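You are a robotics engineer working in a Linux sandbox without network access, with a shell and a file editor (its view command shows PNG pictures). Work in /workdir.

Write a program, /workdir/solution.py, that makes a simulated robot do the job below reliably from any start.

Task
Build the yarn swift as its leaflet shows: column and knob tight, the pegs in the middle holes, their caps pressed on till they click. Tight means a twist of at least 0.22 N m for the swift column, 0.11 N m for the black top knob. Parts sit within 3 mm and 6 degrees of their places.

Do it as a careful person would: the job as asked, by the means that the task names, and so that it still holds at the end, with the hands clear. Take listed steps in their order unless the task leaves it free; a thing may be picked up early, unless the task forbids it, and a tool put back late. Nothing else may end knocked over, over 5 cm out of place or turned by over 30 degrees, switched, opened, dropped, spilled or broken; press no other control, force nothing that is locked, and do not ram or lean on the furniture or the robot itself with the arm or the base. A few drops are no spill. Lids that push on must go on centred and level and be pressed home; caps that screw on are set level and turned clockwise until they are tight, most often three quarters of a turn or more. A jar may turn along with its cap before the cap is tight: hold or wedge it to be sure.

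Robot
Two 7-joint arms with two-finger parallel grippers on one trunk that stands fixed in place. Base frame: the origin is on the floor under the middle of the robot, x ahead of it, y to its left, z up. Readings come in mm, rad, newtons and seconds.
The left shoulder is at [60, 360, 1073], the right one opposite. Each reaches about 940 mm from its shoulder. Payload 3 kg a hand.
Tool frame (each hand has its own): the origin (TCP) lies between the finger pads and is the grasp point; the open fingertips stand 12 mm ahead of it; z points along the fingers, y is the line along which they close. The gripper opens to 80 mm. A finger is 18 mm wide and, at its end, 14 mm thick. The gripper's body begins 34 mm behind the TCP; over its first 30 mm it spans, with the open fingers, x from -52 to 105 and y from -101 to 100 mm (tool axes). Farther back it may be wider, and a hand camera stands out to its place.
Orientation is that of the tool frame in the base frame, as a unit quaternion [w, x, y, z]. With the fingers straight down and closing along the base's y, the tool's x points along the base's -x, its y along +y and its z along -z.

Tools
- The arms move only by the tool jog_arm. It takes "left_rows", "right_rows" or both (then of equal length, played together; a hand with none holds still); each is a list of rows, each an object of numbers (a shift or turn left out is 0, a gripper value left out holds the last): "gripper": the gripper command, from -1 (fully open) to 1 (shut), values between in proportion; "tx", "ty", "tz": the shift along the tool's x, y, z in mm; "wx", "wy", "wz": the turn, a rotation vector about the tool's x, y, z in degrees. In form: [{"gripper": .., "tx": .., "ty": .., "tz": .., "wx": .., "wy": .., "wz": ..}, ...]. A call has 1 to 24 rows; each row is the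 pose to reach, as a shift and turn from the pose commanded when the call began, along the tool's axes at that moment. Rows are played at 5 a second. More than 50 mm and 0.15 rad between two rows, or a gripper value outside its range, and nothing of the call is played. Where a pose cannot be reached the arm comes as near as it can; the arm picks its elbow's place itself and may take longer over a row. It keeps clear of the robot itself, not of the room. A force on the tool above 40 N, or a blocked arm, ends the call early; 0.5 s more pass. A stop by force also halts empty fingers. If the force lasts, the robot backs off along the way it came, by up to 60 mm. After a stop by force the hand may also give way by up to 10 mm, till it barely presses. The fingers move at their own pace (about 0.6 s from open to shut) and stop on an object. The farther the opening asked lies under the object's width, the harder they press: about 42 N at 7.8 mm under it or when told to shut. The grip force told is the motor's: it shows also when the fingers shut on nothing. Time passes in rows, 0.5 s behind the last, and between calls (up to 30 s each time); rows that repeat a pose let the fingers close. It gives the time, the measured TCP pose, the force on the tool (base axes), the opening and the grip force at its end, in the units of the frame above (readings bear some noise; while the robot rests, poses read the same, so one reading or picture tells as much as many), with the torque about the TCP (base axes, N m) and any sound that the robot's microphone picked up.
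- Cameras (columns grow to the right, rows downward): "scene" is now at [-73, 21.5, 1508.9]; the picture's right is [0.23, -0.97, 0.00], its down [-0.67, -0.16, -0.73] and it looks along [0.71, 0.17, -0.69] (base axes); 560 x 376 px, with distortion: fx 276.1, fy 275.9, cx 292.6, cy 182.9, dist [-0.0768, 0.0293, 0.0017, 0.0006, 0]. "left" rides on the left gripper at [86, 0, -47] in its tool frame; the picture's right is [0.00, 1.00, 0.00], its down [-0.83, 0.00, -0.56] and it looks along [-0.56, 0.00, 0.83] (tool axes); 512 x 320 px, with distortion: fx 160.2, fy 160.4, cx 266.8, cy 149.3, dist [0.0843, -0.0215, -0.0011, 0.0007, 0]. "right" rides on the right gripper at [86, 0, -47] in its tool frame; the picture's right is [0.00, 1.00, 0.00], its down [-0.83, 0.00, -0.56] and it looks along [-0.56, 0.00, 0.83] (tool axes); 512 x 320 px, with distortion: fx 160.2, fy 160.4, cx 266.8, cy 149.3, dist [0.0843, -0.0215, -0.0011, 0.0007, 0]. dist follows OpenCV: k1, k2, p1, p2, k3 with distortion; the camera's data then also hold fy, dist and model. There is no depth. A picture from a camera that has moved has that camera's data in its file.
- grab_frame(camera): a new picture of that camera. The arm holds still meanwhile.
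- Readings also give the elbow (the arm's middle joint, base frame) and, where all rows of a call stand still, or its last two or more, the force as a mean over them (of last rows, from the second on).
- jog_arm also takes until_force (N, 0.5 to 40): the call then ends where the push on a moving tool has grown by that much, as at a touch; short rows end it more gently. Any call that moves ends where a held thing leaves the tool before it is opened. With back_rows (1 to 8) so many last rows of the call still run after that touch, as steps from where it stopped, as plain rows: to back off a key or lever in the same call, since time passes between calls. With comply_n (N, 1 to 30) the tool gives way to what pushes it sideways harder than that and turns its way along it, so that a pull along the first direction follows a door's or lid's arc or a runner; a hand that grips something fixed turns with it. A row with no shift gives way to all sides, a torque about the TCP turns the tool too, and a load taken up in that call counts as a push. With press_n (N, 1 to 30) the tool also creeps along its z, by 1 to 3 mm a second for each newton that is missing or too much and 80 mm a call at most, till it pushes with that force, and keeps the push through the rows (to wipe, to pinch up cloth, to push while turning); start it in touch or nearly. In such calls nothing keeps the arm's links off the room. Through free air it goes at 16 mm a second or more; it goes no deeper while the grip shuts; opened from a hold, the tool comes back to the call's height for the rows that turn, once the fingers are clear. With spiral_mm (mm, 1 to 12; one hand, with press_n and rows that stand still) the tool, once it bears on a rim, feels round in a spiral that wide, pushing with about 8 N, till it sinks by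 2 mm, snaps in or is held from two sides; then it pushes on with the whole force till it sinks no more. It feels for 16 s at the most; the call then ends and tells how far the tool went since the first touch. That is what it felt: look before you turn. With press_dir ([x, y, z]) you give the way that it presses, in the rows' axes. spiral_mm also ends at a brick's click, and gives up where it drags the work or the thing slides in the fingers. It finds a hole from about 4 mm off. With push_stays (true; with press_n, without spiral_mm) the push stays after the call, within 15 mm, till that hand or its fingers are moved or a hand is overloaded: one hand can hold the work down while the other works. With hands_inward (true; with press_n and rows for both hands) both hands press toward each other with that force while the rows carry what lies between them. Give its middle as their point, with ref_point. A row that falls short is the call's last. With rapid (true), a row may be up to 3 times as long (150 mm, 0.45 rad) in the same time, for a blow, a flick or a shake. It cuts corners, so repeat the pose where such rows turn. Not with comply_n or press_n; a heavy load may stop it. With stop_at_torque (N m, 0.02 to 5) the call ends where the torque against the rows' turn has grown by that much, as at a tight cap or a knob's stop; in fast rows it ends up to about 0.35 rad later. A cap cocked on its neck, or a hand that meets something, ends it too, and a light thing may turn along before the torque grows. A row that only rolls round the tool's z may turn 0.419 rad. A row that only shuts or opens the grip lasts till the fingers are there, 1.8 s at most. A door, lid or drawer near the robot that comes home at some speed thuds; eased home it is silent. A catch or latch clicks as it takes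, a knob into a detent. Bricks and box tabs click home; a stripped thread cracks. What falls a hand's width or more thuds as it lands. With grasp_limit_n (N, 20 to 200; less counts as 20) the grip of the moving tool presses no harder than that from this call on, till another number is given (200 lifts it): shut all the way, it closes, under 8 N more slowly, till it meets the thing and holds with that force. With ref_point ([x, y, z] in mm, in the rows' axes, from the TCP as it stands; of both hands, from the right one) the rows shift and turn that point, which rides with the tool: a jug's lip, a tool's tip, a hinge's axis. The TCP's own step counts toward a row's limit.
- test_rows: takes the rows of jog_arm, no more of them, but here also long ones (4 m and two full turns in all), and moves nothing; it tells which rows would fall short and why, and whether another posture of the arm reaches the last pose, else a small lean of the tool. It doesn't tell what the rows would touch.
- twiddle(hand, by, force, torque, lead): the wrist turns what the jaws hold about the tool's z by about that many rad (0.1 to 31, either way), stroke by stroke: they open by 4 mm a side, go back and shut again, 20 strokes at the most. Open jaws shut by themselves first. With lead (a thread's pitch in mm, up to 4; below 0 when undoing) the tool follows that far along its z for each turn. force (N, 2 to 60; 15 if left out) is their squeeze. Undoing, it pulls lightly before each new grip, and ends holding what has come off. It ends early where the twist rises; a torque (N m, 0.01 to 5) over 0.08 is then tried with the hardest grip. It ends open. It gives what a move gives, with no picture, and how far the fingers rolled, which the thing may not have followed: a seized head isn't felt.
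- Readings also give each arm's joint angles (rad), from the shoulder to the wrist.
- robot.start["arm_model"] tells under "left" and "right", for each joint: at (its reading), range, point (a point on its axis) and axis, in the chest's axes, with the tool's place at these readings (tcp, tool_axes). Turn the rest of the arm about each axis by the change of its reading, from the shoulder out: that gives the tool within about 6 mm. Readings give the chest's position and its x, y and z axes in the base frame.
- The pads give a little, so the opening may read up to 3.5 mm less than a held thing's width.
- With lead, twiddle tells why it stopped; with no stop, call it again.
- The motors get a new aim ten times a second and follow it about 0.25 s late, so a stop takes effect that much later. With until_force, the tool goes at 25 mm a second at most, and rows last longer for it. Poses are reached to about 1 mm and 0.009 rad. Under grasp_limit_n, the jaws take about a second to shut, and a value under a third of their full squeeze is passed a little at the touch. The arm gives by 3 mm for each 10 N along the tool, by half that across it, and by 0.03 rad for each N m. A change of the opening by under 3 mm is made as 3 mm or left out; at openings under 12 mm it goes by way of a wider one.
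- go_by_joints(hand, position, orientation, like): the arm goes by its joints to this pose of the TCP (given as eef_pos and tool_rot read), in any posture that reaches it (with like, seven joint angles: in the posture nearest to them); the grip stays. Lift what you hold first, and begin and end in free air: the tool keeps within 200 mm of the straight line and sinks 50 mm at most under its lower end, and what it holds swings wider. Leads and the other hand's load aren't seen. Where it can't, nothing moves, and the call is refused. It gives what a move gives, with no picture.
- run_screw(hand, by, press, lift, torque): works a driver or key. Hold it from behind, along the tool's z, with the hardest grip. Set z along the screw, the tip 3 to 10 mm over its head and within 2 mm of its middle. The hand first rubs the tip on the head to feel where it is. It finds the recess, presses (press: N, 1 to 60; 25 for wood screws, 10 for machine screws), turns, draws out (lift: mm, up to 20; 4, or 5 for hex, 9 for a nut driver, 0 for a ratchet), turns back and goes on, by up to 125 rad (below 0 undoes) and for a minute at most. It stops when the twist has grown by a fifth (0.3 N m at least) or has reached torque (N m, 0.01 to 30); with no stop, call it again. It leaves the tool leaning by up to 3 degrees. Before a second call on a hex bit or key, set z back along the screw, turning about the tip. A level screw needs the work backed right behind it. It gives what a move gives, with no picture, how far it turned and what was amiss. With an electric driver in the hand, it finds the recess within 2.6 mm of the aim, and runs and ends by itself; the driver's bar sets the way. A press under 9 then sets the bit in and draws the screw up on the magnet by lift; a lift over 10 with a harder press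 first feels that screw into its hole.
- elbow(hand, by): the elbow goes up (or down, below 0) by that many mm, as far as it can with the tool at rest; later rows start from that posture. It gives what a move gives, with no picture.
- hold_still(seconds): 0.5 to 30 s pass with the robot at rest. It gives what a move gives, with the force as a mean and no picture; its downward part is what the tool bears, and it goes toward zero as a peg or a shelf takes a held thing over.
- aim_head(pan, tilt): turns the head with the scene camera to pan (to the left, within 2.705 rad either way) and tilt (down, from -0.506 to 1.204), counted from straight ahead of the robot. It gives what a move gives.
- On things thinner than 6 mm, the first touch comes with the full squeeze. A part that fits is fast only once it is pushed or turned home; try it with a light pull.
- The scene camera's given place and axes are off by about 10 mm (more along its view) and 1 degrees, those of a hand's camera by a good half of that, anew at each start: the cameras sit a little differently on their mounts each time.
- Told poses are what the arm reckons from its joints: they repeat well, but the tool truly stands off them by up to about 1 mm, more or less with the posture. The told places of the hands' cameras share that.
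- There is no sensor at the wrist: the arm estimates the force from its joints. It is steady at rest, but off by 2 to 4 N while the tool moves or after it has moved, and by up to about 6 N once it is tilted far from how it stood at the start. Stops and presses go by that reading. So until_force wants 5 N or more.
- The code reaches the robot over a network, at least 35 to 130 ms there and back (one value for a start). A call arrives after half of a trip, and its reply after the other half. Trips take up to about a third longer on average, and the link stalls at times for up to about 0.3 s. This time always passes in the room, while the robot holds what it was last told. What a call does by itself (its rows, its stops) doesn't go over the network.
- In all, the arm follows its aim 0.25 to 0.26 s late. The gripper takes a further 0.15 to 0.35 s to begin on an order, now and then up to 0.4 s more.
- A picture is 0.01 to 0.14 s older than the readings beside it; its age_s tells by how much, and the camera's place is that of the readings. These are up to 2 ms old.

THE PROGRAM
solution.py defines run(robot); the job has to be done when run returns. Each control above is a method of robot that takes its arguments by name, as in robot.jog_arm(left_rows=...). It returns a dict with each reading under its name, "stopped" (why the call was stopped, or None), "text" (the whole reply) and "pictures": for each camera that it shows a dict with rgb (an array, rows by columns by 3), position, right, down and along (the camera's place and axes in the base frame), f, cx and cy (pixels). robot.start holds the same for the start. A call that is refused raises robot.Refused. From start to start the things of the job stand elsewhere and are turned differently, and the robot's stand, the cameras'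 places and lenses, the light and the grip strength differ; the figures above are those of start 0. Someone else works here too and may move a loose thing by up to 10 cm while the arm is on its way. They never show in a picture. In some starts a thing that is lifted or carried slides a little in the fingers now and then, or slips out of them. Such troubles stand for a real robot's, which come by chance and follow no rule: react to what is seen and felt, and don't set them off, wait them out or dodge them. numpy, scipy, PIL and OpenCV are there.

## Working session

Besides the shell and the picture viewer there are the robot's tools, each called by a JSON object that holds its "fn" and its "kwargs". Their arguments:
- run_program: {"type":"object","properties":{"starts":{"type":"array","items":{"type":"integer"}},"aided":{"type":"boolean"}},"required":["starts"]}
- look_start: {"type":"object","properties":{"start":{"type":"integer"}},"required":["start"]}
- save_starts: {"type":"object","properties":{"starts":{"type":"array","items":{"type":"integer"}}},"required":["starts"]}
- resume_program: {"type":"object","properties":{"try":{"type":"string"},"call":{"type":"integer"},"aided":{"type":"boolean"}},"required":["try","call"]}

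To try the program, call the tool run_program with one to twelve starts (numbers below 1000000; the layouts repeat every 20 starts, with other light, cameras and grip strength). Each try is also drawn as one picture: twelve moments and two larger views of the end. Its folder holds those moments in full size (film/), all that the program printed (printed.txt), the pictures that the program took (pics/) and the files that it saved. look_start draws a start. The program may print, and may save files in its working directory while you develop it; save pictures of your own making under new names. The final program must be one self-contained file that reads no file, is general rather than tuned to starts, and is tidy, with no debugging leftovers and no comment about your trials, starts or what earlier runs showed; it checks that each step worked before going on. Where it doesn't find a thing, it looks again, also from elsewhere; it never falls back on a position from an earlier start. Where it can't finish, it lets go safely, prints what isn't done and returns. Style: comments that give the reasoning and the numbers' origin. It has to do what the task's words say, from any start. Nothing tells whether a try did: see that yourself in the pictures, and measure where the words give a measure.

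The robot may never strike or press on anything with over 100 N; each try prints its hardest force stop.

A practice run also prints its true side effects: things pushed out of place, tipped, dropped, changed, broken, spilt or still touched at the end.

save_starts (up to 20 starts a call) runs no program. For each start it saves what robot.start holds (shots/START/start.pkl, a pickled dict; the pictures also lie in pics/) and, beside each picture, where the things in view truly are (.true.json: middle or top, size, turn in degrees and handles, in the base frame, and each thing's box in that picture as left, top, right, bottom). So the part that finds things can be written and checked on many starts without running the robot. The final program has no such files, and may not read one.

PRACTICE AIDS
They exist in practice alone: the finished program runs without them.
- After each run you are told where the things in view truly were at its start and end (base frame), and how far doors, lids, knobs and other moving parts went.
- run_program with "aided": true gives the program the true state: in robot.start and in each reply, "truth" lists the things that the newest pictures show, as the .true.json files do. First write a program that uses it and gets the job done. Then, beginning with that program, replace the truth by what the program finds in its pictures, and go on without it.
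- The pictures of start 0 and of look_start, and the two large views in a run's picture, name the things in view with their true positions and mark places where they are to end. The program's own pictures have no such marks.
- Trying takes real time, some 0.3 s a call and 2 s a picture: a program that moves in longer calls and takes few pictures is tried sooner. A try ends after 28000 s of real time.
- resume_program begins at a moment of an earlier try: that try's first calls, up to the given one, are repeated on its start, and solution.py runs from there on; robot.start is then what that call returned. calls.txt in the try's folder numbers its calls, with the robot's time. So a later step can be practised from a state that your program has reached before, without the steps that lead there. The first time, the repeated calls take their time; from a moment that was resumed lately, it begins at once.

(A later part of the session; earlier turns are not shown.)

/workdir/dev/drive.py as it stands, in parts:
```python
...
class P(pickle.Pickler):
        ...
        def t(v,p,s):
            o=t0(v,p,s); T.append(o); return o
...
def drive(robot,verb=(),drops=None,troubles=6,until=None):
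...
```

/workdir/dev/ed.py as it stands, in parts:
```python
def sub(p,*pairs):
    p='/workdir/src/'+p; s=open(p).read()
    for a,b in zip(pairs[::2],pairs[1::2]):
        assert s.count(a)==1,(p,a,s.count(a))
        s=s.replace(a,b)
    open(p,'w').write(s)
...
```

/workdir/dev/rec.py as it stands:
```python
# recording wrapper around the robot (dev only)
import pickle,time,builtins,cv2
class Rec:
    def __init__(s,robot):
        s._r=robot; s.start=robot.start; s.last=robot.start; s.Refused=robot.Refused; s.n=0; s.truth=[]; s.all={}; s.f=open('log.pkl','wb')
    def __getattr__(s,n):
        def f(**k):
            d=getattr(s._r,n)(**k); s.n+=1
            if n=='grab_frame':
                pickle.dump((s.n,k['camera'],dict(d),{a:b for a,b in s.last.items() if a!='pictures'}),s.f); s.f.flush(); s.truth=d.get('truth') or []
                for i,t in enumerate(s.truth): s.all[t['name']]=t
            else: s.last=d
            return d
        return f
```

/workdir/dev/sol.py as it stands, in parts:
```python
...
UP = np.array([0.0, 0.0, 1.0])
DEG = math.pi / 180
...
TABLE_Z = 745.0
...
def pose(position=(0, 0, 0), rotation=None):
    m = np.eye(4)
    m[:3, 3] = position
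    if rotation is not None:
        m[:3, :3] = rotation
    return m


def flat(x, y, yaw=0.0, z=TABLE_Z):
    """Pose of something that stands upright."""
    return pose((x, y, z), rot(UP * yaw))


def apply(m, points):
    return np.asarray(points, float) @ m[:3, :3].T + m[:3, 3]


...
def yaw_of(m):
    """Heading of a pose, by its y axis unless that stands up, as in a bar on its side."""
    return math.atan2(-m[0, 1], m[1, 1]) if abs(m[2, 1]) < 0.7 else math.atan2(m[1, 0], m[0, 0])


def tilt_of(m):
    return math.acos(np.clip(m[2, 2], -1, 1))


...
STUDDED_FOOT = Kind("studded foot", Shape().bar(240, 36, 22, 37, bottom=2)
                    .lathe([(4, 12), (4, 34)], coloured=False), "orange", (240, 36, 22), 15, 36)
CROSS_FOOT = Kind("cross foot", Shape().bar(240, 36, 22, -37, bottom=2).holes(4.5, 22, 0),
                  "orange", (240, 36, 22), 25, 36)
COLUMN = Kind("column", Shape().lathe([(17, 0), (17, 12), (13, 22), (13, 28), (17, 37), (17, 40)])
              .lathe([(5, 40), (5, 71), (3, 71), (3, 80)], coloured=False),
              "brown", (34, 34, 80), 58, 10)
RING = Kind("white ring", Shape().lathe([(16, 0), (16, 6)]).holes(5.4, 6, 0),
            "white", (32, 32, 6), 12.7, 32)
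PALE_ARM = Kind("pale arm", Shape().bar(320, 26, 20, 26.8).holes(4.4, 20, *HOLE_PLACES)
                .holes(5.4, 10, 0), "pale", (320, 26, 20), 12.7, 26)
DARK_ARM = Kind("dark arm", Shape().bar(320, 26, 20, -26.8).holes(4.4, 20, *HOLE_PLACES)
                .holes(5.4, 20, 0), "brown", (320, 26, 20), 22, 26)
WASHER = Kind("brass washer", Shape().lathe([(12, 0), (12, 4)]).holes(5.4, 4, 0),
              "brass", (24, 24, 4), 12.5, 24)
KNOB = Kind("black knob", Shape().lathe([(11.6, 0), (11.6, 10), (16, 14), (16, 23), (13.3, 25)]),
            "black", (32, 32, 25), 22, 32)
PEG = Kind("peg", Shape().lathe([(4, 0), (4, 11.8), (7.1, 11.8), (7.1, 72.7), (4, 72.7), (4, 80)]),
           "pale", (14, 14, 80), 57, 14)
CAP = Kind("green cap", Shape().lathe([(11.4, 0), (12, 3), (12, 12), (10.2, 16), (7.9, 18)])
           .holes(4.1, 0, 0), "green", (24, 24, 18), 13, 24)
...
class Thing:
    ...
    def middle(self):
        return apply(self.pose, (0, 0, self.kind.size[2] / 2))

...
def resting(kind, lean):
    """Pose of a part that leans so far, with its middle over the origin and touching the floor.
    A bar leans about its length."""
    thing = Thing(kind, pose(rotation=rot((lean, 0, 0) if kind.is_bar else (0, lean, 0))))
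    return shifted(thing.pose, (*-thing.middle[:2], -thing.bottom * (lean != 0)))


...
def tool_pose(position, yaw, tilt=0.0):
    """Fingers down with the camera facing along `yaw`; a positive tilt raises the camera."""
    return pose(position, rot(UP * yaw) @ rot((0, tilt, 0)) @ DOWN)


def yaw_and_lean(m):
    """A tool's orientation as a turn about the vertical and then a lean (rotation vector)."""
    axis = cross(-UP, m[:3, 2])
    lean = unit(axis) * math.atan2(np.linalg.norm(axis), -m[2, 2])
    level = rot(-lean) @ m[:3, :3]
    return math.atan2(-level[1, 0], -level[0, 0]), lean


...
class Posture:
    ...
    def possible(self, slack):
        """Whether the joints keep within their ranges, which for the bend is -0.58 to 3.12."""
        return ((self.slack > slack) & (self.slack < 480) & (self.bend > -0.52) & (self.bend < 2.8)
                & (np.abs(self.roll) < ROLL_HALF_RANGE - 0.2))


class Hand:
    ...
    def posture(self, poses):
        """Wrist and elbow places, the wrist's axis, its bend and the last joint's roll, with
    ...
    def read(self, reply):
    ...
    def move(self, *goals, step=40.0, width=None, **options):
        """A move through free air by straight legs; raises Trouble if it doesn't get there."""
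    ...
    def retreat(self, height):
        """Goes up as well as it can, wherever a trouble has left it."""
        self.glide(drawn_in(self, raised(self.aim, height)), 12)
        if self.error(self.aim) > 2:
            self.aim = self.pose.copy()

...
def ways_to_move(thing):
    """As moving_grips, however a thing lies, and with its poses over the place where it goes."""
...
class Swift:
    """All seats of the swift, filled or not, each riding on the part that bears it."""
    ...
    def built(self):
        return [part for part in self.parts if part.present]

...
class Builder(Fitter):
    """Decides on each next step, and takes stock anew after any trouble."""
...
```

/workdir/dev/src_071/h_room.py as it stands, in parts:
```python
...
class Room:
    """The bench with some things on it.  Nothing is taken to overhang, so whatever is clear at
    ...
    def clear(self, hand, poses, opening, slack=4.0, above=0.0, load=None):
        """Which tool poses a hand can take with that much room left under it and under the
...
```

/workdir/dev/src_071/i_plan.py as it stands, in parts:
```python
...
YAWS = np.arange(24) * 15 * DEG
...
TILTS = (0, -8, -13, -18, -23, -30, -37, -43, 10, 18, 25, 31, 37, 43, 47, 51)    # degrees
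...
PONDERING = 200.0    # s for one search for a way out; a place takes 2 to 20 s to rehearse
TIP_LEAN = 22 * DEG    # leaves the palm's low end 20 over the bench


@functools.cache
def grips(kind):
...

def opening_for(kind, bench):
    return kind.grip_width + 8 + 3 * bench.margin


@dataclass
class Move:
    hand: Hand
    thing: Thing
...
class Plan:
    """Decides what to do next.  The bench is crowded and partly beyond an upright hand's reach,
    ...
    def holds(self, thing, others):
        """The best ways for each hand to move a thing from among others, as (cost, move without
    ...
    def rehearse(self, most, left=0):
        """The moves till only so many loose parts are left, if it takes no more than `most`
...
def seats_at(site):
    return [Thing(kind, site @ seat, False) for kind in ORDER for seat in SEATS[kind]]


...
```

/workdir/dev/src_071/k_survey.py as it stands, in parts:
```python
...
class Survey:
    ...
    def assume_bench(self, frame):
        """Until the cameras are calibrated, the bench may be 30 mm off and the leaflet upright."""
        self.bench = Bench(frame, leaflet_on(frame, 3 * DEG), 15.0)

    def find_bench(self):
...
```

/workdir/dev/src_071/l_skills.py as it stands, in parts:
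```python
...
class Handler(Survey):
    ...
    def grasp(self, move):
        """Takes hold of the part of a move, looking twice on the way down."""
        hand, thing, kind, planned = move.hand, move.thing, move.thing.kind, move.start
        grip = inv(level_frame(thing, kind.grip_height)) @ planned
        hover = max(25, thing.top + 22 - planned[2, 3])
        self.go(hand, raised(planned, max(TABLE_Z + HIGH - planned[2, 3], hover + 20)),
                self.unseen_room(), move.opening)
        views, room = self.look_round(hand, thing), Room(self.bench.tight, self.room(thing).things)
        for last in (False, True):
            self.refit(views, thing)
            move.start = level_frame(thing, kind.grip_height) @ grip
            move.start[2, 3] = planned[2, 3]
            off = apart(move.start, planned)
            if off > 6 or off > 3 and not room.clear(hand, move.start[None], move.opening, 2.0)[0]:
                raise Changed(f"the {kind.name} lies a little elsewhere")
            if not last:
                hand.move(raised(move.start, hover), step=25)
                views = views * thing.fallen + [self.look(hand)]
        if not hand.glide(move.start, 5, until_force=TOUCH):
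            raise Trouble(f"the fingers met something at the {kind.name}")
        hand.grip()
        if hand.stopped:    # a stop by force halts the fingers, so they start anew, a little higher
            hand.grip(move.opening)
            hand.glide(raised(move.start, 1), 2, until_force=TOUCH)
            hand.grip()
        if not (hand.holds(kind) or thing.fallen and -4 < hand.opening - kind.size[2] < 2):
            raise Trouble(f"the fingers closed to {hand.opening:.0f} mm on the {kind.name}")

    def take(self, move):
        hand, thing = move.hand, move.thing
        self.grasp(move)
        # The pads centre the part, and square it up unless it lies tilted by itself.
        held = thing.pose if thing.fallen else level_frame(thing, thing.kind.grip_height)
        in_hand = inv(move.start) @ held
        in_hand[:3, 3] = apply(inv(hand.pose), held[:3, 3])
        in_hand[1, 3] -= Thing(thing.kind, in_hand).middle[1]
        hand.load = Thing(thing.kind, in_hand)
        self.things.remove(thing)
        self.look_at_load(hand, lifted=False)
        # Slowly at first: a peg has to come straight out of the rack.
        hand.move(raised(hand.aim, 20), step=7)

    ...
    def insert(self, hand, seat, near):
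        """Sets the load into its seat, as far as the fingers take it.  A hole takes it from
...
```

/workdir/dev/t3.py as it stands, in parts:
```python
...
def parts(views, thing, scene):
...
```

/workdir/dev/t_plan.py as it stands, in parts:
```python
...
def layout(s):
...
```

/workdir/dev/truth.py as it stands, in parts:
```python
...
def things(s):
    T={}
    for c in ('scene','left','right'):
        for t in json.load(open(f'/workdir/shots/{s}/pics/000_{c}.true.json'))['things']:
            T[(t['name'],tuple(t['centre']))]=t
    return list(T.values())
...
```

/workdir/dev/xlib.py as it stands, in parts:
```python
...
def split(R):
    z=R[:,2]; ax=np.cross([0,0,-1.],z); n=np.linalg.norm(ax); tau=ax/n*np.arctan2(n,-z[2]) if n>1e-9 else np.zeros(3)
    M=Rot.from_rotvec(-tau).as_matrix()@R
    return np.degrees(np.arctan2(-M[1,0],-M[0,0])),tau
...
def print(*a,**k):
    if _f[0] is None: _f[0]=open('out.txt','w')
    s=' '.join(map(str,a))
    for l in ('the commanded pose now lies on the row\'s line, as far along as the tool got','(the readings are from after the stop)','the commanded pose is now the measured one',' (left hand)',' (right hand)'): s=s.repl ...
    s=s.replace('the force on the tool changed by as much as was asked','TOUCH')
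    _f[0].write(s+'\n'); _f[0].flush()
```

```bash
cd /workdir; cat dev/stub_nat.py | head -50; echo -----; head -60 dev/stub_lift.py; echo ----; grep -n "\.load = \|keeps_load\|\"shift\"\|\"swivel\"" src/*.py; sed -n '/def find_parts/,$p' src/k_survey.py; sed -n '/^def level_frame/,/^def nudge/p' src/f_find.py; sed -n '/^class Swift/,/def built/p' src/j_swift.py; sed -n '/^class Hand:/,/def posture/p' src/g_arm.py; sed -n '196,202p' runs/072_start1037/calls.txt; grep -n -B1 "^class Kind" src/b_parts.py
```

```text
import sys
sys.path.insert(0,'/workdir/dev')
from drive import drive
def run(robot):
    drive(robot, verb=('fit','feel'), troubles=10)
-----
import sys,os
sys.path.insert(0,'/workdir/dev')
from drive import *
def run(robot):
    if int(os.getcwd().split('start')[-1])%20!=2:
        plan0=Builder.plan; done=set()
        def plan(B):
            n=len(B.swift.built())
            if n in (3,4,5,6,7,8,11) and n not in done:
                done.add(n); B.swift.settle(); loose=B.loose()
                p=Plan(B.bench,B.hands,[t for t in B.things if t not in loose],loose,B.swift.empty_seats())
                for m in itertools.islice((m for m in p.lifts() if 12<apart(m.start,m.end)<50),4):
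                    if p.after(m).rehearse(4): return [m]
            return plan0(B)
        Builder.plan=plan
    wrapm(Builder,'lift',after=lambda B,o,m:print('   lifted',cmp(B.robot,B.swift.foot),'aim',f1(m.target.place-B.swift.foot.place),'askew %.1f'%(B.swift.askew()/DEG)))
    drive(robot, verb=('fit','feel'), troubles=10)
----
src/c_view.py:45:        self.hand, self.tones, self.colours, self.load = hand, None, {}, []
src/c_view.py:52:                self.load = [Thing(hand.load.kind, self.tool @ hand.load.pose)]
src/g_arm.py:49:        self.load = None               # the part that it holds, posed in the tool's frame
src/g_arm.py:225:    def keeps_load(self):
src/g_arm.py:230:        if not self.keeps_load():
src/i_plan.py:93:        ways["shift", "across"].append((grip[None], cost, rest))
src/i_plan.py:97:            ways["swivel",].append((turned[None], 150 + cost + 2 * abs(askew), rest))
src/i_plan.py:104:        ways["shift", "by its ends"].append((grip[None], 30 + abs(tilt), rest))
src/i_plan.py:154:    how: str             # "mount", "carry", "shift", "swivel", "tip", "drag" or "lift"
src/i_plan.py:256:                opening = opening_for(thing.kind, bench) + 12 * (how == "swivel")
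src/i_plan.py:331:            cost = lying() if move.how in ("shift", "swivel") else upright
src/i_plan.py:344:            if move.how in ("shift", "swivel"):
src/i_plan.py:411:        return None if move and move.how == "shift" and "carry" in ways else move
src/l_skills.py:142:        hand.load = Thing(thing.kind, in_hand)
src/n_run.py:81:        if hand.keeps_load():
src/n_run.py:86:            hand.load = None
    def find_parts(self, views):
        self.things += find(views, self.bench, self.missing(BARS), self.scene())
        if self.missing([RACK]):
            self.things += find_rack(views, self.bench, self.scene())
        self.things += find(views, self.bench, self.missing(SMALL_PARTS), self.scene())

    def survey(self):
        self.things, self.busy, views = [], None, []
        self.find_bench()
        for hand in self.hands:
            views += self.calibrate(hand)
            self.fit_bench(views)
        for more in self.more_views():
            views += more
            self.find_parts(views)
            if not self.missing(KIT):
                break
        else:
            raise Trouble(f"the {self.missing(KIT)[0].name} is nowhere to be seen")
        for bar in (thing for thing in self.things if thing.kind in BARS):
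            near = nearest_views(views, bar)
            nudge(near, bar, self.scene(), schedules=(FROM_NEAR, FROM_AFAR))
            slide_along(near, bar, self.scene())
        for hand in self.hands:
            own = [view for view in views if view.hand is hand]
            groups = [[thing] for thing in self.things if thing.kind is not RACK]
            adjust(own, groups, self.scene(), LYING_FLAT / 3, hand)
def level_frame(thing, height):
    """A level frame on the point of a thing's axis at that height."""
    return flat(*apply(thing.pose, (0, 0, height))[:2], yaw_of(thing.pose), thing.place[2])


def nudge(views, thing, scene, play=LYING_FLAT, schedules=(FROM_NEAR,)):
class Swift:
    """All seats of the swift, filled or not, each riding on the part that bears it."""

    def __init__(self, site):
        self.site, self.parts = site, seats_at(site)
        self.foot, self.bearer, self.offset = self.parts[0], {}, {}
        for part in self.parts[1:]:
            offsets = {other: apply(inv(other.pose), part.place) for other in self.parts
                       if other.kind in BEARERS[part.kind]}
            bearer = min(offsets, key=lambda other: np.abs(offsets[other][:2]) @ (1, 2))
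            self.bearer[part], self.offset[part] = bearer, offsets[bearer]
        self.rise = {kind: math.prod(thread) for kind, thread in THREADS.items()}    # left to screw
        self.leaning = []    # pegs that the last fit saw wedged in their holes

    def part(self, kind):
        return next(part for part in self.parts if part.kind is kind)

    def built(self):
class Hand:
    """One arm: what it can reach, its readings and its elementary moves."""

    def __init__(self, robot, name):
        self.robot, self.name = robot, name
        self.side = 1 if name == "left" else -1
        self.shoulder = np.array([60.0, 360.0 * self.side, 1073.0])
        self.mount = NOMINAL_MOUNT.copy()
        self.load = None               # the part that it holds, posed in the tool's frame
        self.mishaps = []              # the tool's poses in moves that went wrong
        self.clicks = 0                # how many it has heard
        self.read(robot.start)
        self.aim = self.pose.copy()    # the commanded pose, from which jog_arm's rows count

    def posture(self, poses):
196 332.5 s jog_arm
197 333.7 s jog_arm
198 336.2 s jog_arm
199 337.2 s jog_arm
200 339.5 s jog_arm
201 341.9 s jog_arm
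202 341.9 s grab_frame
92-@dataclass(eq=False)
93:class Kind:
```

```bash
cd /workdir; diff -rq src dev/src_071; cat > /tmp/e.py <<'EOF'
import sys; sys.path.insert(0,'/workdir/dev')
from ed import *
sub('i_plan.py',
'''TIP_LEAN = 22 * DEG    # leaves the palm's low end 20 over the bench
''','''TIP_LEAN = 22 * DEG    # leaves the palm's low end 20 over the bench
ENDWISE = replace(COLUMN, grip_width=40)    # the column, if gripped by the ends of its body
SHIFTS = ("shift", "endwise")               # moves after which a tumbled part lies as before
''',
'''        ways["shift", "by its ends"].append((grip[None], 30 + abs(tilt), rest))
''','''        ways["shift", "by its ends"].append((grip[None], 30 + abs(tilt), rest))
    # Along the leaflet the palm only fits lengthwise, and the column is as long as the jaws open.
    # So its body is taken, with the fingertips 7 from the axis: that is 2 clear of the spindle.
    for yaw, tilt in itertools.product(YAWS[6::12], TILTS if kind is COLUMN and low < 99 else ()):
        tool = tool_pose(apply(rest, ENDWISE.grip_width / 2 * UP), yaw, tilt * DEG)
        ways["endwise",].append(((inv(rest) @ tool @ pose((0, 0, -19)))[None], 220 + abs(tilt), rest))
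''',
'''def opening_for(kind, bench):
    return kind.grip_width + 8 + 3 * bench.margin
''','''def opening_for(kind, bench):
    return kind.grip_width + 8 + 3 * bench.margin


def as_gripped(kind, how):
    return ENDWISE if how == "endwise" else kind
''',
'''"mount", "carry", "shift", "swivel", "tip", "drag" or "lift"''','''"mount", "carry", "swivel", "tip", "drag", "lift" or one of SHIFTS''',
'''opening_for(thing.kind, bench) + 12 * (how == "swivel")''','''opening_for(as_gripped(thing.kind, how), bench) + 12 * (how == "swivel")''',
'''cost = lying() if move.how in ("shift", "swivel") else upright''','''cost = lying() if move.how in (*SHIFTS, "swivel") else upright''',
'''            if move.how in ("shift", "swivel"):''','''            if move.how in (*SHIFTS, "swivel"):''',
'''move.how == "shift" and "carry" in ways''','''move.how in SHIFTS and "carry" in ways''')
sub('i_plan.py',
'''    for yaw, tilt in itertools.product(YAWS[6::12], TILTS if kind is COLUMN and low < 99 else ()):
        tool = tool_pose(apply(rest, ENDWISE.grip_width / 2 * UP), yaw, tilt * DEG)
        ways["endwise",].append(((inv(rest) @ tool @ pose((0, 0, -19)))[None], 220 + abs(tilt), rest))
''','''    for yaw, tilt in itertools.product(YAWS[6::12], TILTS if kind is COLUMN else ()):
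        tips = tool_pose(apply(rest, ENDWISE.grip_width / 2 * UP), yaw, tilt * DEG)
        grip = inv(rest) @ tips @ pose((0, 0, -12 - 7))
        ways["endwise",].append((grip[None], 220 + abs(tilt), rest))
''')
sub('l_skills.py',
'''        if not (hand.holds(kind) or thing.fallen and -4 < hand.opening - kind.size[2] < 2):
''','''        by_its_ends = thing.fallen and -4 < hand.opening - kind.size[2] < 2
        if not (hand.holds(as_gripped(kind, move.how)) or by_its_ends):
''',
'''        in_hand[1, 3] -= Thing(thing.kind, in_hand).middle[1]
        hand.load = Thing(thing.kind, in_hand)
''','''        if move.how != "endwise":
            in_hand[1, 3] -= Thing(thing.kind, in_hand).middle[1]
        hand.load = Thing(as_gripped(thing.kind, move.how), in_hand)
''')
EOF
python3 /tmp/e.py && bash dev/build.sh; cat > dev/t_1037.py <<'EOF'
from t_plan import *
import pickle
B,hands,fixed,T=layout(17)
print('frame',B.frame[:3,3],'leaflet',B.leaflet.pose[:3,3],yaw_of(B.leaflet.pose)/DEG,tilt_of(B.leaflet.pose)/DEG, B.margin)
j=lambda x,y,a=0: flat(x,y,a*DEG)
def state(x,y,a):
    seats=seats_at(j(724,185,31)); built=seats[:2]
    for s in built: s.present=True
    col=Thing(COLUMN,j(x,y,a)@resting(COLUMN,math.pi/2))
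    loose=[t for t in T if t.kind in (PEG,PALE_ARM,DARK_ARM,RING)]+[col,Thing(WASHER,j(565,196)),Thing(KNOB,j(564,-124))]+[Thing(CAP,j(*p)) for p in ((567,43),(703,-135),(565,295),(645,-124))]
    return Plan(B,hands,fixed+built,loose,seats[2:]),col
for x,y,a in ((869,171,-79),(869,171,-90),(869,171,-100),(875,171,-90),(872,171,90),(860,171,-70)):
    plan,col=state(x,y,a); t0=time.time()
    h,_=plan.holds(col,plan.fixed+plan.loose); print(x,a,[(round(c),m.how,m.hand.name,round(yaw_and_lean(m.start)[1]/DEG),round(m.opening)) for c,m in h][:6],flush=True)
    if a==-79:
        M=plan.rehearse(4,len(plan.loose)-1); print(M and [(m.how,m.thing.kind.name,m.target.middle.round()) for m in M],time.time()-t0)
EOF
cd dev; timeout 100 python3 t_1037.py; sed -n '/^def drive/,$p' drive.py | head -60
```

```text
frame [ 515. -175.  745.] leaflet [887. 175. 745.] -0.0 12.999999999999996 2.0
def drive(robot,verb=(),drops=None,troubles=6,until=None):
    r=Rec(robot); VERB.update(verb); instrument(r); sol.MOST_TROUBLES=troubles
    if drops: dropper(r,drops,True)
    if until:
        step=Builder.step
        def st(B):
            step(B); B.done=B.done or until(B)
        Builder.step=st
    try: sol.run(r)
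    except Exception: print('#%d'%r.n,traceback.format_exc()[-600:])
    print('END #%d t=%.0f cpu %.0f mem %d'%(r.n,r.last['time_s'],time.process_time(),resource.getrusage(0).ru_maxrss//1024))
def resume(robot,state,verb=()):
    r=Rec(robot); VERB.update(verb); instrument(r); B,r.n=undump(state,r)
    for h in B.hands:
        aim=h.aim; h.read(robot.start)
        if h.error(aim)>15: h.aim=h.pose.copy()
    return r,B
def tru(r,h,*names):
    h.look()
    for t in r.truth:
        if any(n in t['name'] for n in names): print('    T',t['name'],t['centre'],t['yaw'],t['tilt'],t['foot_top_z'])
Traceback (most recent call last):
  File "/workdir/dev/t_1037.py", line 14, in <module>
    h,_=plan.holds(col,plan.fixed+plan.loose); print(x,a,[(round(c),m.how,m.hand.name,round(yaw_and_lean(m.start)[1]/DEG),round(m.opening)) for c,m in h][:6],flush=True)
                                                                                      ~~~~~^^^^^^^^^^^^^^^^^^^^^^^^^^^^^^
TypeError: type numpy.ndarray doesn't define __round__ method
```

```bash
cd /workdir/dev; sed -i 's|round(yaw_and_lean(m.start)\[1\]/DEG)|round(180-tilt_of(m.start)/DEG)|' t_1037.py; timeout 100 python3 t_1037.py; head -12 drive.py; head -5 t_plan.py
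```

```text
frame [ 515. -175.  745.] leaflet [887. 175. 745.] -0.0 12.999999999999996 2.0
869 -79 [(238, 'endwise', 'left', 18, 48), (271, 'endwise', 'left', 51, 48)]
[('endwise', 'column', array([685.,  55., 762.])), ('carry', 'column', array([725.,  35., 785.])), ('carry', 'pale arm', array([685., 355., 755.])), ('mount', 'column', array([724., 185., 807.]))] 2.1040022373199463
869 -90 []
869 -100 []
875 -90 []
872 90 []
860 -70 [(238, 'endwise', 'left', 18, 48), (263, 'endwise', 'left', 43, 48)]
# dev driver: runs the real Builder with logging, state dumps and truth comparisons
import resource,sys,os,time,pickle,traceback,io
sys.path.insert(0,'/workdir/dev')
from vt import *
import sol
from rec import Rec
from xlib import print
KINDS={k.name:k for k in [*KN.values(),RACK,LEAFLET,BENCH,UNSEEN]}
class P(pickle.Pickler):
    def persistent_id(s,o):
        if isinstance(o,Kind): return o.name
        if isinstance(o,Rec): return 'robot'
from t_sv import *
from t_b2 import O
import os
class R0:
    def __init__(s,d): s.start=d
```

```bash
cd /workdir; sed -i "s/KINDS={k.name:k for k in \[\*KN.values(),RACK,LEAFLET,BENCH,UNSEEN\]}/&/" dev/drive.py; cat > solution.py <<'EOF'
import sys
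sys.path.insert(0,'/workdir/dev')
from drive import *
def run(robot):
    missing0=Builder.missing; survey0=Builder.survey; flag=[1]
    def missing(B,kinds):
        out=missing0(B,kinds)
        return [k for k in out if k not in (STUDDED_FOOT,CROSS_FOOT,COLUMN)] if flag else out
    def survey(B):
        for h in B.hands:
            h.grip(80); h.retreat(max(TABLE_Z+200-h.aim[2,3],0))
        survey0(B); flag.clear()
    def lay_out(B):
        B.swift=Swift(flat(724,185,31*DEG))
        for p in B.swift.parts[:2]: p.present=True; B.things.append(p)
        B.unsure=True
    Builder.missing=missing; Builder.survey=survey; Builder.lay_out=lay_out
    drive(robot, verb=('fit',), troubles=4, until=lambda B: B.swift and len(B.swift.built())>=3)
EOF
cat > dev/t_1037b.py <<'EOF'
exec(open('t_1037.py').read().split('for x,y,a in')[0])
for x,y,a in ((869,171,-90),(869,171,-100)):
    plan,col=state(x,y,a)
    how,styles,costs,_=[w for w in ways_to_move(col) if w[0]=='endwise'][0]
    poses=(col.pose@np.array(styles)).reshape(-1,4,4); h=hands[0]
    tl=np.array(list(TILTS)*2)
    print(a,'reach',[(i//16,t) for i,(t,g) in enumerate(zip(tl.tolist(),h.posture(poses).possible(0))) if g])
    for name,T2 in (('bare',[]),('all',[t for t in plan.fixed+plan.loose if t is not col])):
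        room=Room(B.tight,T2)
        print(name,[(i//16,t) for i,(t,g) in enumerate(zip(tl.tolist(),room.clear(h,poses,48,0.0))) if g])
EOF
cd dev; timeout 60 python3 t_1037b.py; sed -n '/    def clear/,/    def best/p' ../src/h_room.py
```

```text
frame [ 515. -175.  745.] leaflet [887. 175. 745.] -0.0 12.999999999999996 2.0
-90 reach [(0, -8), (0, -13), (0, -18), (0, -23), (0, -30), (0, -37), (0, -43), (1, 10), (1, 18), (1, 25), (1, 31), (1, 37), (1, 43)]
bare [(0, -23), (0, -30)]
all []
-100 reach [(0, -8), (0, -13), (0, -18), (0, -23), (0, -30), (0, -37), (0, -43), (1, 10), (1, 18), (1, 25), (1, 31), (1, 37), (1, 43), (1, 47), (1, 51)]
bare [(0, -23), (0, -30), (1, 51)]
all []
    def clear(self, hand, poses, opening, slack=4.0, above=0.0, load=None):
        """Which tool poses a hand can take with that much room left under it and under the
        points of its load."""
        arm = hand.posture(poses)
        good = arm.possible(slack)
        # The wrist's housing and the forearm's bridge stand out to the arm's left.
        back = unit(arm.elbow - arm.wrist)
        balls = [arm.wrist + a * arm.wrist_axis + b * back
                 for a, b in ((-10, 0), (30, 0), (75, 0), (60, 80), (60, 160), (0, 260))]
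        balls += [poses[:, :3, 3] - z * poses[:, :3, 2] for z in (160, 210, 260)]
        good &= self.headroom(apply(self.into, np.stack(balls, 1)), 2) > above
        for points, layer, least in ((finger_points(opening), 0, above),
                                     (BODY_POINTS, 1, above + 5), (load, 1, above)):
            if points is not None and good.any():
                good[good] = self.riding(poses[good], points, layer) > least
        return good

    def usable(self, hand, poses, opening, slack=4.0):
        """Which poses are clear and also fit to be planned."""
        good = self.clear(hand, poses, opening, slack)
        good[good] = hand.suits(poses[good])
        return good

    def best(self, hand, poses, opening, cost=0.0):
```

{"fn": "resume_program", "kwargs": {"try": "072_start1037", "call": 201, "aided": true}}

```text
start 1037: the program ran to its end; ended at 346 s after 4 calls; force stops 0; side effects: none; picture: runs/073_start1037/film.png
truly, at the start (base frame, mm): studded swift foot middle [707.0, 197.0, 762.0], turned -84.0 degrees; cross foot middle [746.0, 2.0, 756.0], turned -2.0 degrees; white bearing ring middle [617.0, 265.0, 748.0], turned -137.0 degrees; brass washer middle [593.0, 163.0, 747.0], turned -119.0 degrees; pale swift arm middle [715.0, 350.0, 755.0], turned 0.0 degrees; dark swift arm middle [697.0, 438.0, 755.0], turned -3.0 degrees; skein peg middle [602.0, -59.0, 791.0], turned -89.0 degrees; skein peg middle [644.0, -58.0, 791.0], turned -89.0 degrees; skein peg middle [686.0, -57.0, 791.0], turned -89.0 degrees; skein peg middle [728.0, -57.0, 791.0], turned -89.0 degrees; swift column middle [823.0, 94.0, 785.0], turned 46.0 degrees; black top knob middle [908.0, -109.0, 757.0], turned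 -25.0 degrees; green peg cap middle [567.0, 43.0, 754.0], turned -74.0 degrees; green peg cap middle [703.0, -135.0, 754.0], turned -88.0 degrees; green peg cap middle [771.0, 279.0, 754.0], turned -137.0 degrees; green peg cap middle [844.0, -131.0, 754.0], turned 154.0 degrees
truly, at the end (base frame, mm): studded swift foot middle [724.0, 185.0, 762.0], turned 31.0 degrees; cross foot middle [724.0, 185.0, 756.0], turned -59.0 degrees; white bearing ring middle [617.0, 265.0, 748.0], turned -137.0 degrees; brass washer middle [565.0, 196.0, 747.0], turned -119.0 degrees; pale swift arm middle [715.0, 350.0, 755.0], turned 0.0 degrees; dark swift arm middle [697.0, 438.0, 755.0], turned -3.0 degrees; skein peg middle [602.0, -59.0, 791.0], turned -89.0 degrees; skein peg middle [644.0, -58.0, 791.0], turned -89.0 degrees; skein peg middle [686.0, -57.0, 791.0], turned -89.0 degrees; skein peg middle [728.0, -57.0, 791.0], turned -89.0 degrees; swift column middle [869.0, 171.0, 762.0], turned 11.0 degrees; black top knob middle [564.0, -124.0, 757.0], turned 35.0 degrees; green peg cap middle [567.0, 43.0, 754.0], turned -74.0 degrees; green peg cap middle [703.0, -135.0, 754.0], turned -88.0 degrees; green peg cap middle [565.0, 295.0, 754.0], turned -130.0 degrees; green peg cap middle [645.0, -124.0, 754.0], turned -176.0 degrees
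```

```bash
cd /workdir; cat runs/073_start1037/printed.txt; cat runs/073_start1037/calls.txt | tail -6; sed -n '/^def instrument/,/^def dropper/p' dev/drive.py | head -70; cat dev/rec.py dev/xlib.py | head -60
```

```text
200 339.5 s jog_arm
201 341.9 s jog_arm
202 342.6 s jog_arm
203 343.6 s jog_arm
204 345.2 s jog_arm
205 346.1 s jog_arm
def instrument(r):
    sol.print=print
    for n in ('mount','carry','drag','lift'): wrapm(Builder,n,before=lambda s,m:print('#%d t=%.0f'%(r.n,r.last['time_s']),show(s.bench,m)))
    wrapm(Builder,'finish',before=lambda s,p:print('#%d t=%.0f finish'%(r.n,r.last['time_s']),p.kind.name))
    def sup(s,v,t):
        e=Evidence(v,t,s.scene()); return '%.2f*%.2f/%d'%(e.edges,e.colour,e.seen)
    wrapm(Builder,'refit',after=lambda s,o,v,t,*a:'fit' in VERB and print('   refit',cmp(r,t),sup(s,v,t)))
    wrapm(Builder,'refit_swift',after=lambda s,o,v,*k:'fit' in VERB and print('   swift',' '.join(cmp(r,t)+' '+sup(s,v,t) for t in (k or s.swift.built()[:1]+s.swift.built()[1:][-2:])),'LEANING' if s.swift.leaning else ''))
    def lal(s,v,h,**k):
        t=v.load[0]; 'fit' in VERB and print('   load',cmp(r,t),'in hand',f1(h.load.pose[:3,3]),sup(s,[v],t))
    wrapm(Builder,'look_at_load',after=lal)
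    def lu(s,c,h,seat,near):
        b=s.swift.bearer[seat]; v=Thing(h.load.kind,h.pose@h.load.pose)
        a,t=truth_of(r,v.kind,v.place),truth_of(r,(b if b.kind in(PEG,PALE_ARM,DARK_ARM,STUDDED_FOOT) and seat.kind is not DARK_ARM else s.swift.part(COLUMN)).kind,b.place)
        if a and t:
            goal=np.array(t['centre'][:2])
            if seat.kind is PEG:
                d=heading(t['yaw']*DEG)[:2]; goal=goal+115*d*np.sign(d@(seat.place[:2]-goal))
            e=np.r_[np.array(a['centre'][:2])+(c[:2,3]-h.pose[:2,3])-goal,0]
            print('   aim error (tool xy)',f1((e@c[:3,:3])[:2]),'tilts',a['tilt'],t['tilt'],'seat tilt %.1f'%(tilt_of(seat.pose)/DEG))
    wrapm(Builder,'line_up',after=lu)
    wrapm(Hand,'glide',after=lambda s,o,g,st,**k:'feel' in VERB and (s.load or s.opening<18 or s.lag()>1) and print('     glide z %.1f lag %.1f F%s op %.1f'%(s.pose[2,3]-745,s.lag(),f1(s.force),s.opening),(s.stopped or '')[:30]))
    wrapm(Builder,'feel_in',before=lambda s,*a:setattr(s,'_n',r.n),after=lambda s,o,h,c,d,se:print('   feel_in',o,'searches',r.n-s._n-1-len(d)))
    wrapm(Hand,'mean_twist',after=lambda s,o,*a:print('     mean twist %.3f gf %.0f'%(o,r.last[s.name+'_grip_force'])))
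    wrapm(Builder,'screw_home',after=lambda s,o,k:print('   screwed',cmp(r,k),cmp(r,s.swift.foot),'feet %.1f askew %.1f'%(yaw_of(inv(s.swift.site)@s.swift.foot.pose)/DEG,s.swift.askew()/DEG)))
    wrapm(Hand,'press',after=lambda s,o,*a:print('     pressed',o,f1(s.force),'z %.1f'%(s.pose[2,3]-745),s.stopped or ''))
    def snd(s,o,*a,**k):
        L=[l for l in r.last['text'].split('\n') if 'heard' in l or 'left the' in l or 'slid' in l or 'slip' in l]
        if L or (s.stopped and 'as much as' not in s.stopped): print('     !#%d'%r.n,(s.stopped or '')[:90],[l[:40] for l in L],'z %.0f op %.1f'%(s.pose[2,3]-745,s.opening))
    wrapm(Hand,'send',after=snd)
    wrapm(Builder,'lay_out',after=lambda B,o:print('prepared cpu %.0f'%time.process_time(),len(B.things),'things; site',f1([*(inv(B.bench.frame)@B.swift.site)[:2,3],yaw_of(inv(B.bench.frame)@B.swift.site)/DEG])))
    def sk(B,o,v,kind,*a):
        t=B.things[-1]; print('   #%d seek'%r.n,kind.name,'->',len(B.things)>B._c and (cmp(r,t),f1(apply(inv(B.bench.frame),t.middle)),'fallen' if t.fallen else '',t in B.swift.parts,sup(B,nearest_views(v,t),t)))
    wrapm(Builder,'seek',before=lambda B,*a:setattr(B,'_c',len(B.things)),after=sk)
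    wrapm(Builder,'take_stock',after=lambda B,o:print('   #%d stock; missing'%r.n,[k.name for k in B.missing(KIT)],'| tilted:',tilted(r)))
    wrapm(Builder,'inspect',after=lambda B,o:print('   inspected askew %.1f'%(B.swift.askew()/DEG),[cmp(r,p) for p in B.swift.parts if p.kind is PEG]))
    lg=Builder.let_go
    def lg2(B,h,k):
        t0,T=sol.tint,[]
        def t(v,p,s):
            o=t0(v,p,s); T.append(o); return o
        sol.tint=t
        try: lg(B,h,k)
        finally: sol.tint=t0
        if k is CAP: print('     let_go tints',' '.join('%.2f'%x for x in T),'capT',truth_of(r,CAP,h.pose[:3,3]) and truth_of(r,CAP,h.pose[:3,3])['tilt'])
    Builder.let_go=lg2
    step=Builder.step
    def st(B):
        dump((B,r.n),'state_%d.pkl'%r.n)
        try: step(B)
        except Exception as e:
            print('#%d TROUBLE'%r.n,repr(e)[:150],'@',[f.name for f in traceback.extract_tb(e.__traceback__) if f.name not in('g','st')][1:]); dump((B,r.n),'trouble_%d.pkl'%r.n)
            if not isinstance(e,Trouble): print(traceback.format_exc()[-900:])
            raise
    Builder.step=st
def dropper(r,drops,by_seat=False):
# recording wrapper around the robot (dev only)
import pickle,time,builtins,cv2
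class Rec:
    def __init__(s,robot):
        s._r=robot; s.start=robot.start; s.last=robot.start; s.Refused=robot.Refused; s.n=0; s.truth=[]; s.all={}; s.f=open('log.pkl','wb')
    def __getattr__(s,n):
        def f(**k):
            d=getattr(s._r,n)(**k); s.n+=1
            if n=='grab_frame':
                pickle.dump((s.n,k['camera'],dict(d),{a:b for a,b in s.last.items() if a!='pictures'}),s.f); s.f.flush(); s.truth=d.get('truth') or []
                for i,t in enumerate(s.truth): s.all[t['name']]=t
            else: s.last=d
            return d
        return f
import numpy as np, pickle, os
from scipy.spatial.transform import Rotation as Rot
def q2R(q): return Rot.from_quat([q[1],q[2],q[3],q[0]]).as_matrix()
def R2q(R):
    q=Rot.from_matrix(R).as_quat(); return [float(q[3]),float(q[0]),float(q[1]),float(q[2])]
def Rz(a): return Rot.from_euler('z',a,degrees=True).as_matrix()
DOWN=np.diag([-1.,1,-1])
def ori(yaw=0,tilt=0,az=0):
    ax=np.array([np.sin(np.radians(az)),-np.cos(np.radians(az)),0])
    return Rot.from_rotvec(ax*np.radians(tilt)).as_matrix()@Rz(yaw)@DOWN
class X:
    def __init__(s,robot):
        s.r=robot; s.last=robot.start; s.log=[]
    def up(s,d):
        if 'left_eef_pos' in d: s.last=d
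        return d
    def pose(s,h): return np.array(s.last[h+'_eef_pos'],float),q2R(s.last[h+'_tool_rot'])
    def move(s,h,p,R=None,g=None,step=45,**kw):
        for _ in range(4):
            p0,R0=s.pose(h)
            if R is None: R=R0
            t=R0.T@(np.array(p,float)-p0); w=Rot.from_matrix(R0.T@R).as_rotvec()
            n=int(max(np.ceil(np.linalg.norm(t)/step),np.ceil(np.linalg.norm(w)/0.14),1))
            rows=[]
            for i in range(1,min(n,24)+1):
                f=i/n; r=dict(zip(('tx','ty','tz','wx','wy','wz'),map(float,[*(t*f),*np.degrees(w*f)])))
                if g is not None: r['gripper']=g
                rows.append(r)
            d=s.up(s.r.jog_arm(**{h+'_rows':rows},**kw))
            if n<=24 or d['stopped']: break
        return d
    def grip(s,h,g,**kw):
        return s.up(s.r.jog_arm(**{h+'_rows':[{'gripper':g}]},**kw))
    def pic(s,c,tag=''):
        d=s.r.grab_frame(camera=c)
        s.log.append((tag,c,{k:v for k,v in d.items()},{k:v for k,v in s.last.items() if k not in('pictures',)}))
        return d
    def save(s,n='log.pkl'): pickle.dump(s.log,open(n,'wb'))
SH={'left':np.array([60,360,1073.]),'right':np.array([60,-360,1073.])}
def split(R):
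    z=R[:,2]; ax=np.cross([0,0,-1.],z); n=np.linalg.norm(ax); tau=ax/n*np.arctan2(n,-z[2]) if n>1e-9 else np.zeros(3)
    M=Rot.from_rotvec(-tau).as_matrix()@R
    return np.degrees(np.arctan2(-M[1,0],-M[0,0])),tau
def wind(h,p,yaw):
    az=np.degrees(np.arctan2(p[1]-SH[h][1],p[0]-60)); mid=az+(-45 if h=='left' else 45)
    return mid+(yaw-mid+180)%360-180
```

```bash
cd /workdir; ls runs/073_start1037; cat runs/073_start1037/*.txt | grep -v " s jog_arm\| s grab_fr\| s elbow\| s aim_" | head -30; grep -n -A8 "^def print" dev/xlib.py
```

```text
calls.txt
film
film.png
log.pkl
out.txt
printed.txt
solution.py
state_0.pkl
trouble_4.pkl
#4 TROUBLE KeyError('left') @ ['survey', 'survey', 'find_bench']
Traceback (most recent call last):
  File "/workdir/dev/drive.py", line 95, in st
    try: step(B)
         ~~~~^^^
  File "/workdir/dev/sol.py", line 2921, in step
    self.survey()
    ~~~~~~~~~~~^^
  File "solution.py", line 12, in survey
    survey0(B); flag.clear()
    ~~~~~~~^^^
  File "/workdir/dev/sol.py", line 2188, in survey
    self.find_bench()
    ~~~~~~~~~~~~~~~^^
  File "/workdir/dev/sol.py", line 2136, in find_bench
    views = [View(start["pictures"][hand.name], Hand(self.robot, hand.name))
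                  ~~~~~~~~~~~~~~~~~^^^^^^^^^^^
KeyError: 'left'

Not done: the swift wasn't begun.
#4  in st
    step(B); B.done=B.done or until(B)
    ~~~~^^^
  File "/workdir/dev/drive.py", line 95, in st
    try: step(B)
         ~~~~^^^
  File "/workdir/dev/sol.py", line 2921, in step
    self.survey()
    ~~~~~~~~~~~^^
  File "solution.py", line 12, in survey
77:def print(*a,**k):
78-    if _f[0] is None: _f[0]=open('out.txt','w')
79-    s=' '.join(map(str,a))
80-    for l in ('the commanded pose now lies on the row\'s line, as far along as the tool got','(the readings are from after the stop)','the commanded pose is now the measured one',' (left hand)',' (right hand)'): s=s.replace(l,'')
81-    s=s.replace('the force on the tool changed by as much as was asked','TOUCH')
82-    _f[0].write(s+'\n'); _f[0].flush()
```

```bash
cd /workdir; sed -n '/    def assume_bench/,/def find_parts/p' src/k_survey.py; python3 - <<'EOF'
s=open('/workdir/solution.py').read()
s=s.replace("    Builder.missing=missing;","    def find_bench(B):\n        B.assume_bench(flat(515,-175,0))\n    Builder.find_bench=find_bench\n    Builder.missing=missing;")
s=s.replace("lambda B: B.swift and len(B.swift.built())>=3","lambda B: bool(B.swift) and len(B.swift.built())>=3")
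open('/workdir/solution.py','w').write(s)
EOF
```

```text
    def assume_bench(self, frame):
        """Until the cameras are calibrated, the bench may be 30 mm off and the leaflet upright."""
        self.bench = Bench(frame, leaflet_on(frame, 3 * DEG), 15.0)

    def find_bench(self):
        start = self.robot.start
        views = [View(start["pictures"][hand.name], Hand(self.robot, hand.name))
                 for hand in self.hands]
        for hand in self.hands:
            hand.move(parking(hand), step=45.0)
        pan, tilt = start["head pan, tilt"]
        for turn in (0.0, 0.3, -0.3):
            if turn:
                self.robot.aim_head(pan=pan + turn, tilt=tilt)
            views.append(View(self.robot.grab_frame(camera="scene")["pictures"]["scene"]))
            score, frame = likeliest_bench(views)
            if score > 3:
                break
        self.assume_bench(frame)
        # The head can take the top's lower edge for its upper one, 50 mm off; from above, only
        # the upper one shows.  These two places are clear even with such an error.
        above = [view for place in OVERVIEWS["left"][1::-1]
                 for view in self.look_from(self.hands[0], *place)]
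        self.assume_bench(likeliest_bench(views[:3] + above)[1])

    def calibrate(self, hand):
        """Fits the camera's mount.  As the wrist turns, a wrong mount makes the bars seem to
        move, and at a wrong height they seem too long or too short."""
        views, bars = self.overview(hand), []
        for kind in BARS:
            bars += [guess for guess in guesses(views, self.bench, kind, 3)
                     if not any(overlaps(guess, other) for other in bars)][:1]
        if not bars:
            raise Trouble("no bar of the swift shows on the bench")
        groups, scene = [[bar] for bar in bars], self.scene()
        adjust(views, groups, scene, 2 * LYING_FLAT, reaches=(8, 5))
        views += self.look_near(apply(self.bench.frame, (170, 330 + 90 * hand.side, 0)), hand)
        adjust(views, groups, scene, 2 * LYING_FLAT, hand, (20, 14, 10, 7, 5, 3))
        return views

    def fit_bench(self, views):
        top, leaflet = Thing(BENCH, self.bench.frame), leaflet_on(self.bench.frame, 11 * DEG)
        scene = [leaflet, *self.things]
        adjust(views, [[top, leaflet]], scene, np.array([20, 20, 0, 0, 0, 3 * DEG]),
               reaches=(12, 8, 5, 3))
        adjust(views, [[leaflet]], scene, np.array([5, 8, 0, 0, 5 * DEG, DEG]),
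               reaches=(12, 8, 5, 3, 2))
        adjust(views, [[top]], scene, LYING_FLAT)
        self.bench = Bench(top.pose, leaflet, 2.0)

    def find_parts(self, views):
```

{"fn": "resume_program", "kwargs": {"try": "072_start1037", "call": 201, "aided": true}}

```text
start 1037: the program ran to its end; ended at 768 s after 215 calls; force stops 0; side effects: none; picture: runs/074_start1037/film.png
truly, at the start (base frame, mm): studded swift foot middle [707.0, 197.0, 762.0], turned -84.0 degrees; cross foot middle [746.0, 2.0, 756.0], turned -2.0 degrees; white bearing ring middle [617.0, 265.0, 748.0], turned -137.0 degrees; brass washer middle [593.0, 163.0, 747.0], turned -119.0 degrees; pale swift arm middle [715.0, 350.0, 755.0], turned 0.0 degrees; dark swift arm middle [697.0, 438.0, 755.0], turned -3.0 degrees; skein peg middle [602.0, -59.0, 791.0], turned -89.0 degrees; skein peg middle [644.0, -58.0, 791.0], turned -89.0 degrees; skein peg middle [686.0, -57.0, 791.0], turned -89.0 degrees; skein peg middle [728.0, -57.0, 791.0], turned -89.0 degrees; swift column middle [823.0, 94.0, 785.0], turned 46.0 degrees; black top knob middle [908.0, -109.0, 757.0], turned -25.0 degrees; green peg cap middle [567.0, 43.0, 754.0], turned -74.0 degrees; green peg cap middle [703.0, -135.0, 754.0], turned -88.0 degrees; green peg cap middle [771.0, 279.0, 754.0], turned -137.0 degrees; green peg cap middle [844.0, -131.0, 754.0], turned 154.0 degrees
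truly, at the end (base frame, mm): studded swift foot middle [725.0, 184.0, 762.0], turned 30.0 degrees; cross foot middle [724.0, 184.0, 756.0], turned -60.0 degrees; white bearing ring middle [617.0, 265.0, 748.0], turned -137.0 degrees; brass washer middle [565.0, 196.0, 747.0], turned -119.0 degrees; pale swift arm middle [715.0, 350.0, 755.0], turned 0.0 degrees; dark swift arm middle [697.0, 438.0, 755.0], turned -3.0 degrees; skein peg middle [602.0, -59.0, 791.0], turned -89.0 degrees; skein peg middle [644.0, -58.0, 791.0], turned -89.0 degrees; skein peg middle [686.0, -57.0, 791.0], turned -89.0 degrees; skein peg middle [728.0, -57.0, 791.0], turned -89.0 degrees; swift column middle [725.0, 184.0, 811.0], turned -42.0 degrees; black top knob middle [564.0, -124.0, 757.0], turned 35.0 degrees; green peg cap middle [567.0, 43.0, 754.0], turned -74.0 degrees; green peg cap middle [703.0, -135.0, 754.0], turned -88.0 degrees; green peg cap middle [565.0, 295.0, 754.0], turned -130.0 degrees; green peg cap middle [645.0, -124.0, 754.0], turned -176.0 degrees
```

```bash
cd /workdir; cut -c1-230 runs/074_start1037/out.txt; cp dev/src_071/../sol.py /tmp/sol_new.py; cat dev/src_071/*.py > solution.py; cmp solution.py runs/072_start1034/solution.py && echo restored
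```

```text
prepared cpu 22 16 things; site [209.1 359.7 30.9]
   #61 seek column -> ('colum d[1.0 0.6 23.9] t90/90', '[355.1 346.0 16.9]', 'fallen', False, '0.58*0.74/436')
   #61 stock; missing [] | tilted: [('swift column', [869.0, 171.0, 762.0], 90)]
#61 t=462 l endwise column t18 346,385>208,217
   refit colum d[1.2 0.4 23.9] t90/90 0.59*0.73/106
   refit colum d[1.3 0.6 24.0] t90/90 0.58*0.72/252
   load colum - in hand [-0.7 20.6 18.6] 0.23*0.52/120
     !#73 stopped in row 1: the held thing left the tool; the commanded pose is now the  ['stopped in row 1: the held t'] z 60 op 8.0
#73 TROUBLE Trouble('the left hand was stopped: stopped in row 1: the held thing left the tool; ') @ ['make', 'carry', 'set_down', 'go', 'move']
Trouble: the left hand was stopped: stopped in row 1: the held thing left the tool; .
#76 TROUBLE Trouble('the column slipped out of the fingers') @ ['free_hand', 'set_down', 'check_load']
Trouble: the column slipped out of the fingers.
   #103 seek column -> ('colum d[0.7 0.6 23.9] t90/90', '[354.7 349.0 16.9]', 'fallen', False, '0.57*0.74/437')
   #103 stock; missing [] | tilted: [('swift column', [869.0, 174.0, 762.0], 90)]
#103 t=545 l endwise column t18 345,387>208,218
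   refit colum d[0.5 0.1 23.9] t90/90 0.57*0.71/106
   refit colum d[0.8 0.5 24.0] t90/90 0.54*0.71/249
   load colum - in hand [-0.4 20.1 19.2] 0.52*0.66/121
   #145 seek column -> ('colum d[-0.2 0.4 23.9] t90/90', '[170.7 232.2 16.9]', 'fallen', False, '0.58*0.77/449')
   #145 stock; missing [] | tilted: [('swift column', [686.0, 57.0, 762.0], 90)]
#145 t=631 r carry column t13 208,220>210,210
   refit colum d[0.5 -0.4 23.9] t90/90 0.64*0.77/103
   refit colum d[0.4 -0.3 24.6] t90/90 0.54*0.79/256
   load colum d[0.2 -0.3 25.0] t90/90 in hand [-56.6 0.0 11.6] 0.74*0.58/33
   #189 seek column -> ('colum d[0.2 0.7 0.0]', '[211.0 209.4 40.0]', '', False, '0.54*0.75/538')
   #189 stock; missing [] | tilted: []
#189 t=718 l mount column t0 211,209>208,359
   refit colum d[0.6 0.7 0.0] 0.45*0.75/117
   refit colum d[0.5 0.9 0.0] 0.54*0.75/133
   load colum d[-0.1 0.3 -0.1] in hand [-0.7 0.1 57.6] 0.53*0.73/106
   load colum d[0.2 -0.0 -0.6] t1/1 in hand [-1.3 0.1 57.7] 0.66*0.58/104
   swift studd d[-0.2 -0.4 0.0] y-0.3 0.61*0.75/99 cross d[0.1 0.0 0.1] y-0.3 0.63*0.70/48 
   load colum d[-0.4 -0.7 0.6] t0/2 in hand [-1.3 0.1 57.7] 0.66*0.54/104
   swift studd d[-0.3 -0.3 0.4] y-0.4 0.60*0.71/180 cross d[-0.2 0.2 0.5] y-0.4 0.70*0.61/111 
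   aim error (tool xy) [-0.4 -0.1] tilts 2 0 seat tilt 0.0
   feel_in True searches 0
Not done: the white ring isn't on; the pale arm isn't on; the dark arm isn't on; the brass washer isn't on; the black knob isn't on; the peg isn't on; the peg isn't on; the peg isn't on; the peg isn't on; the green cap isn't on; t
END #215 t=768 cpu 93 mem 247
restored
```

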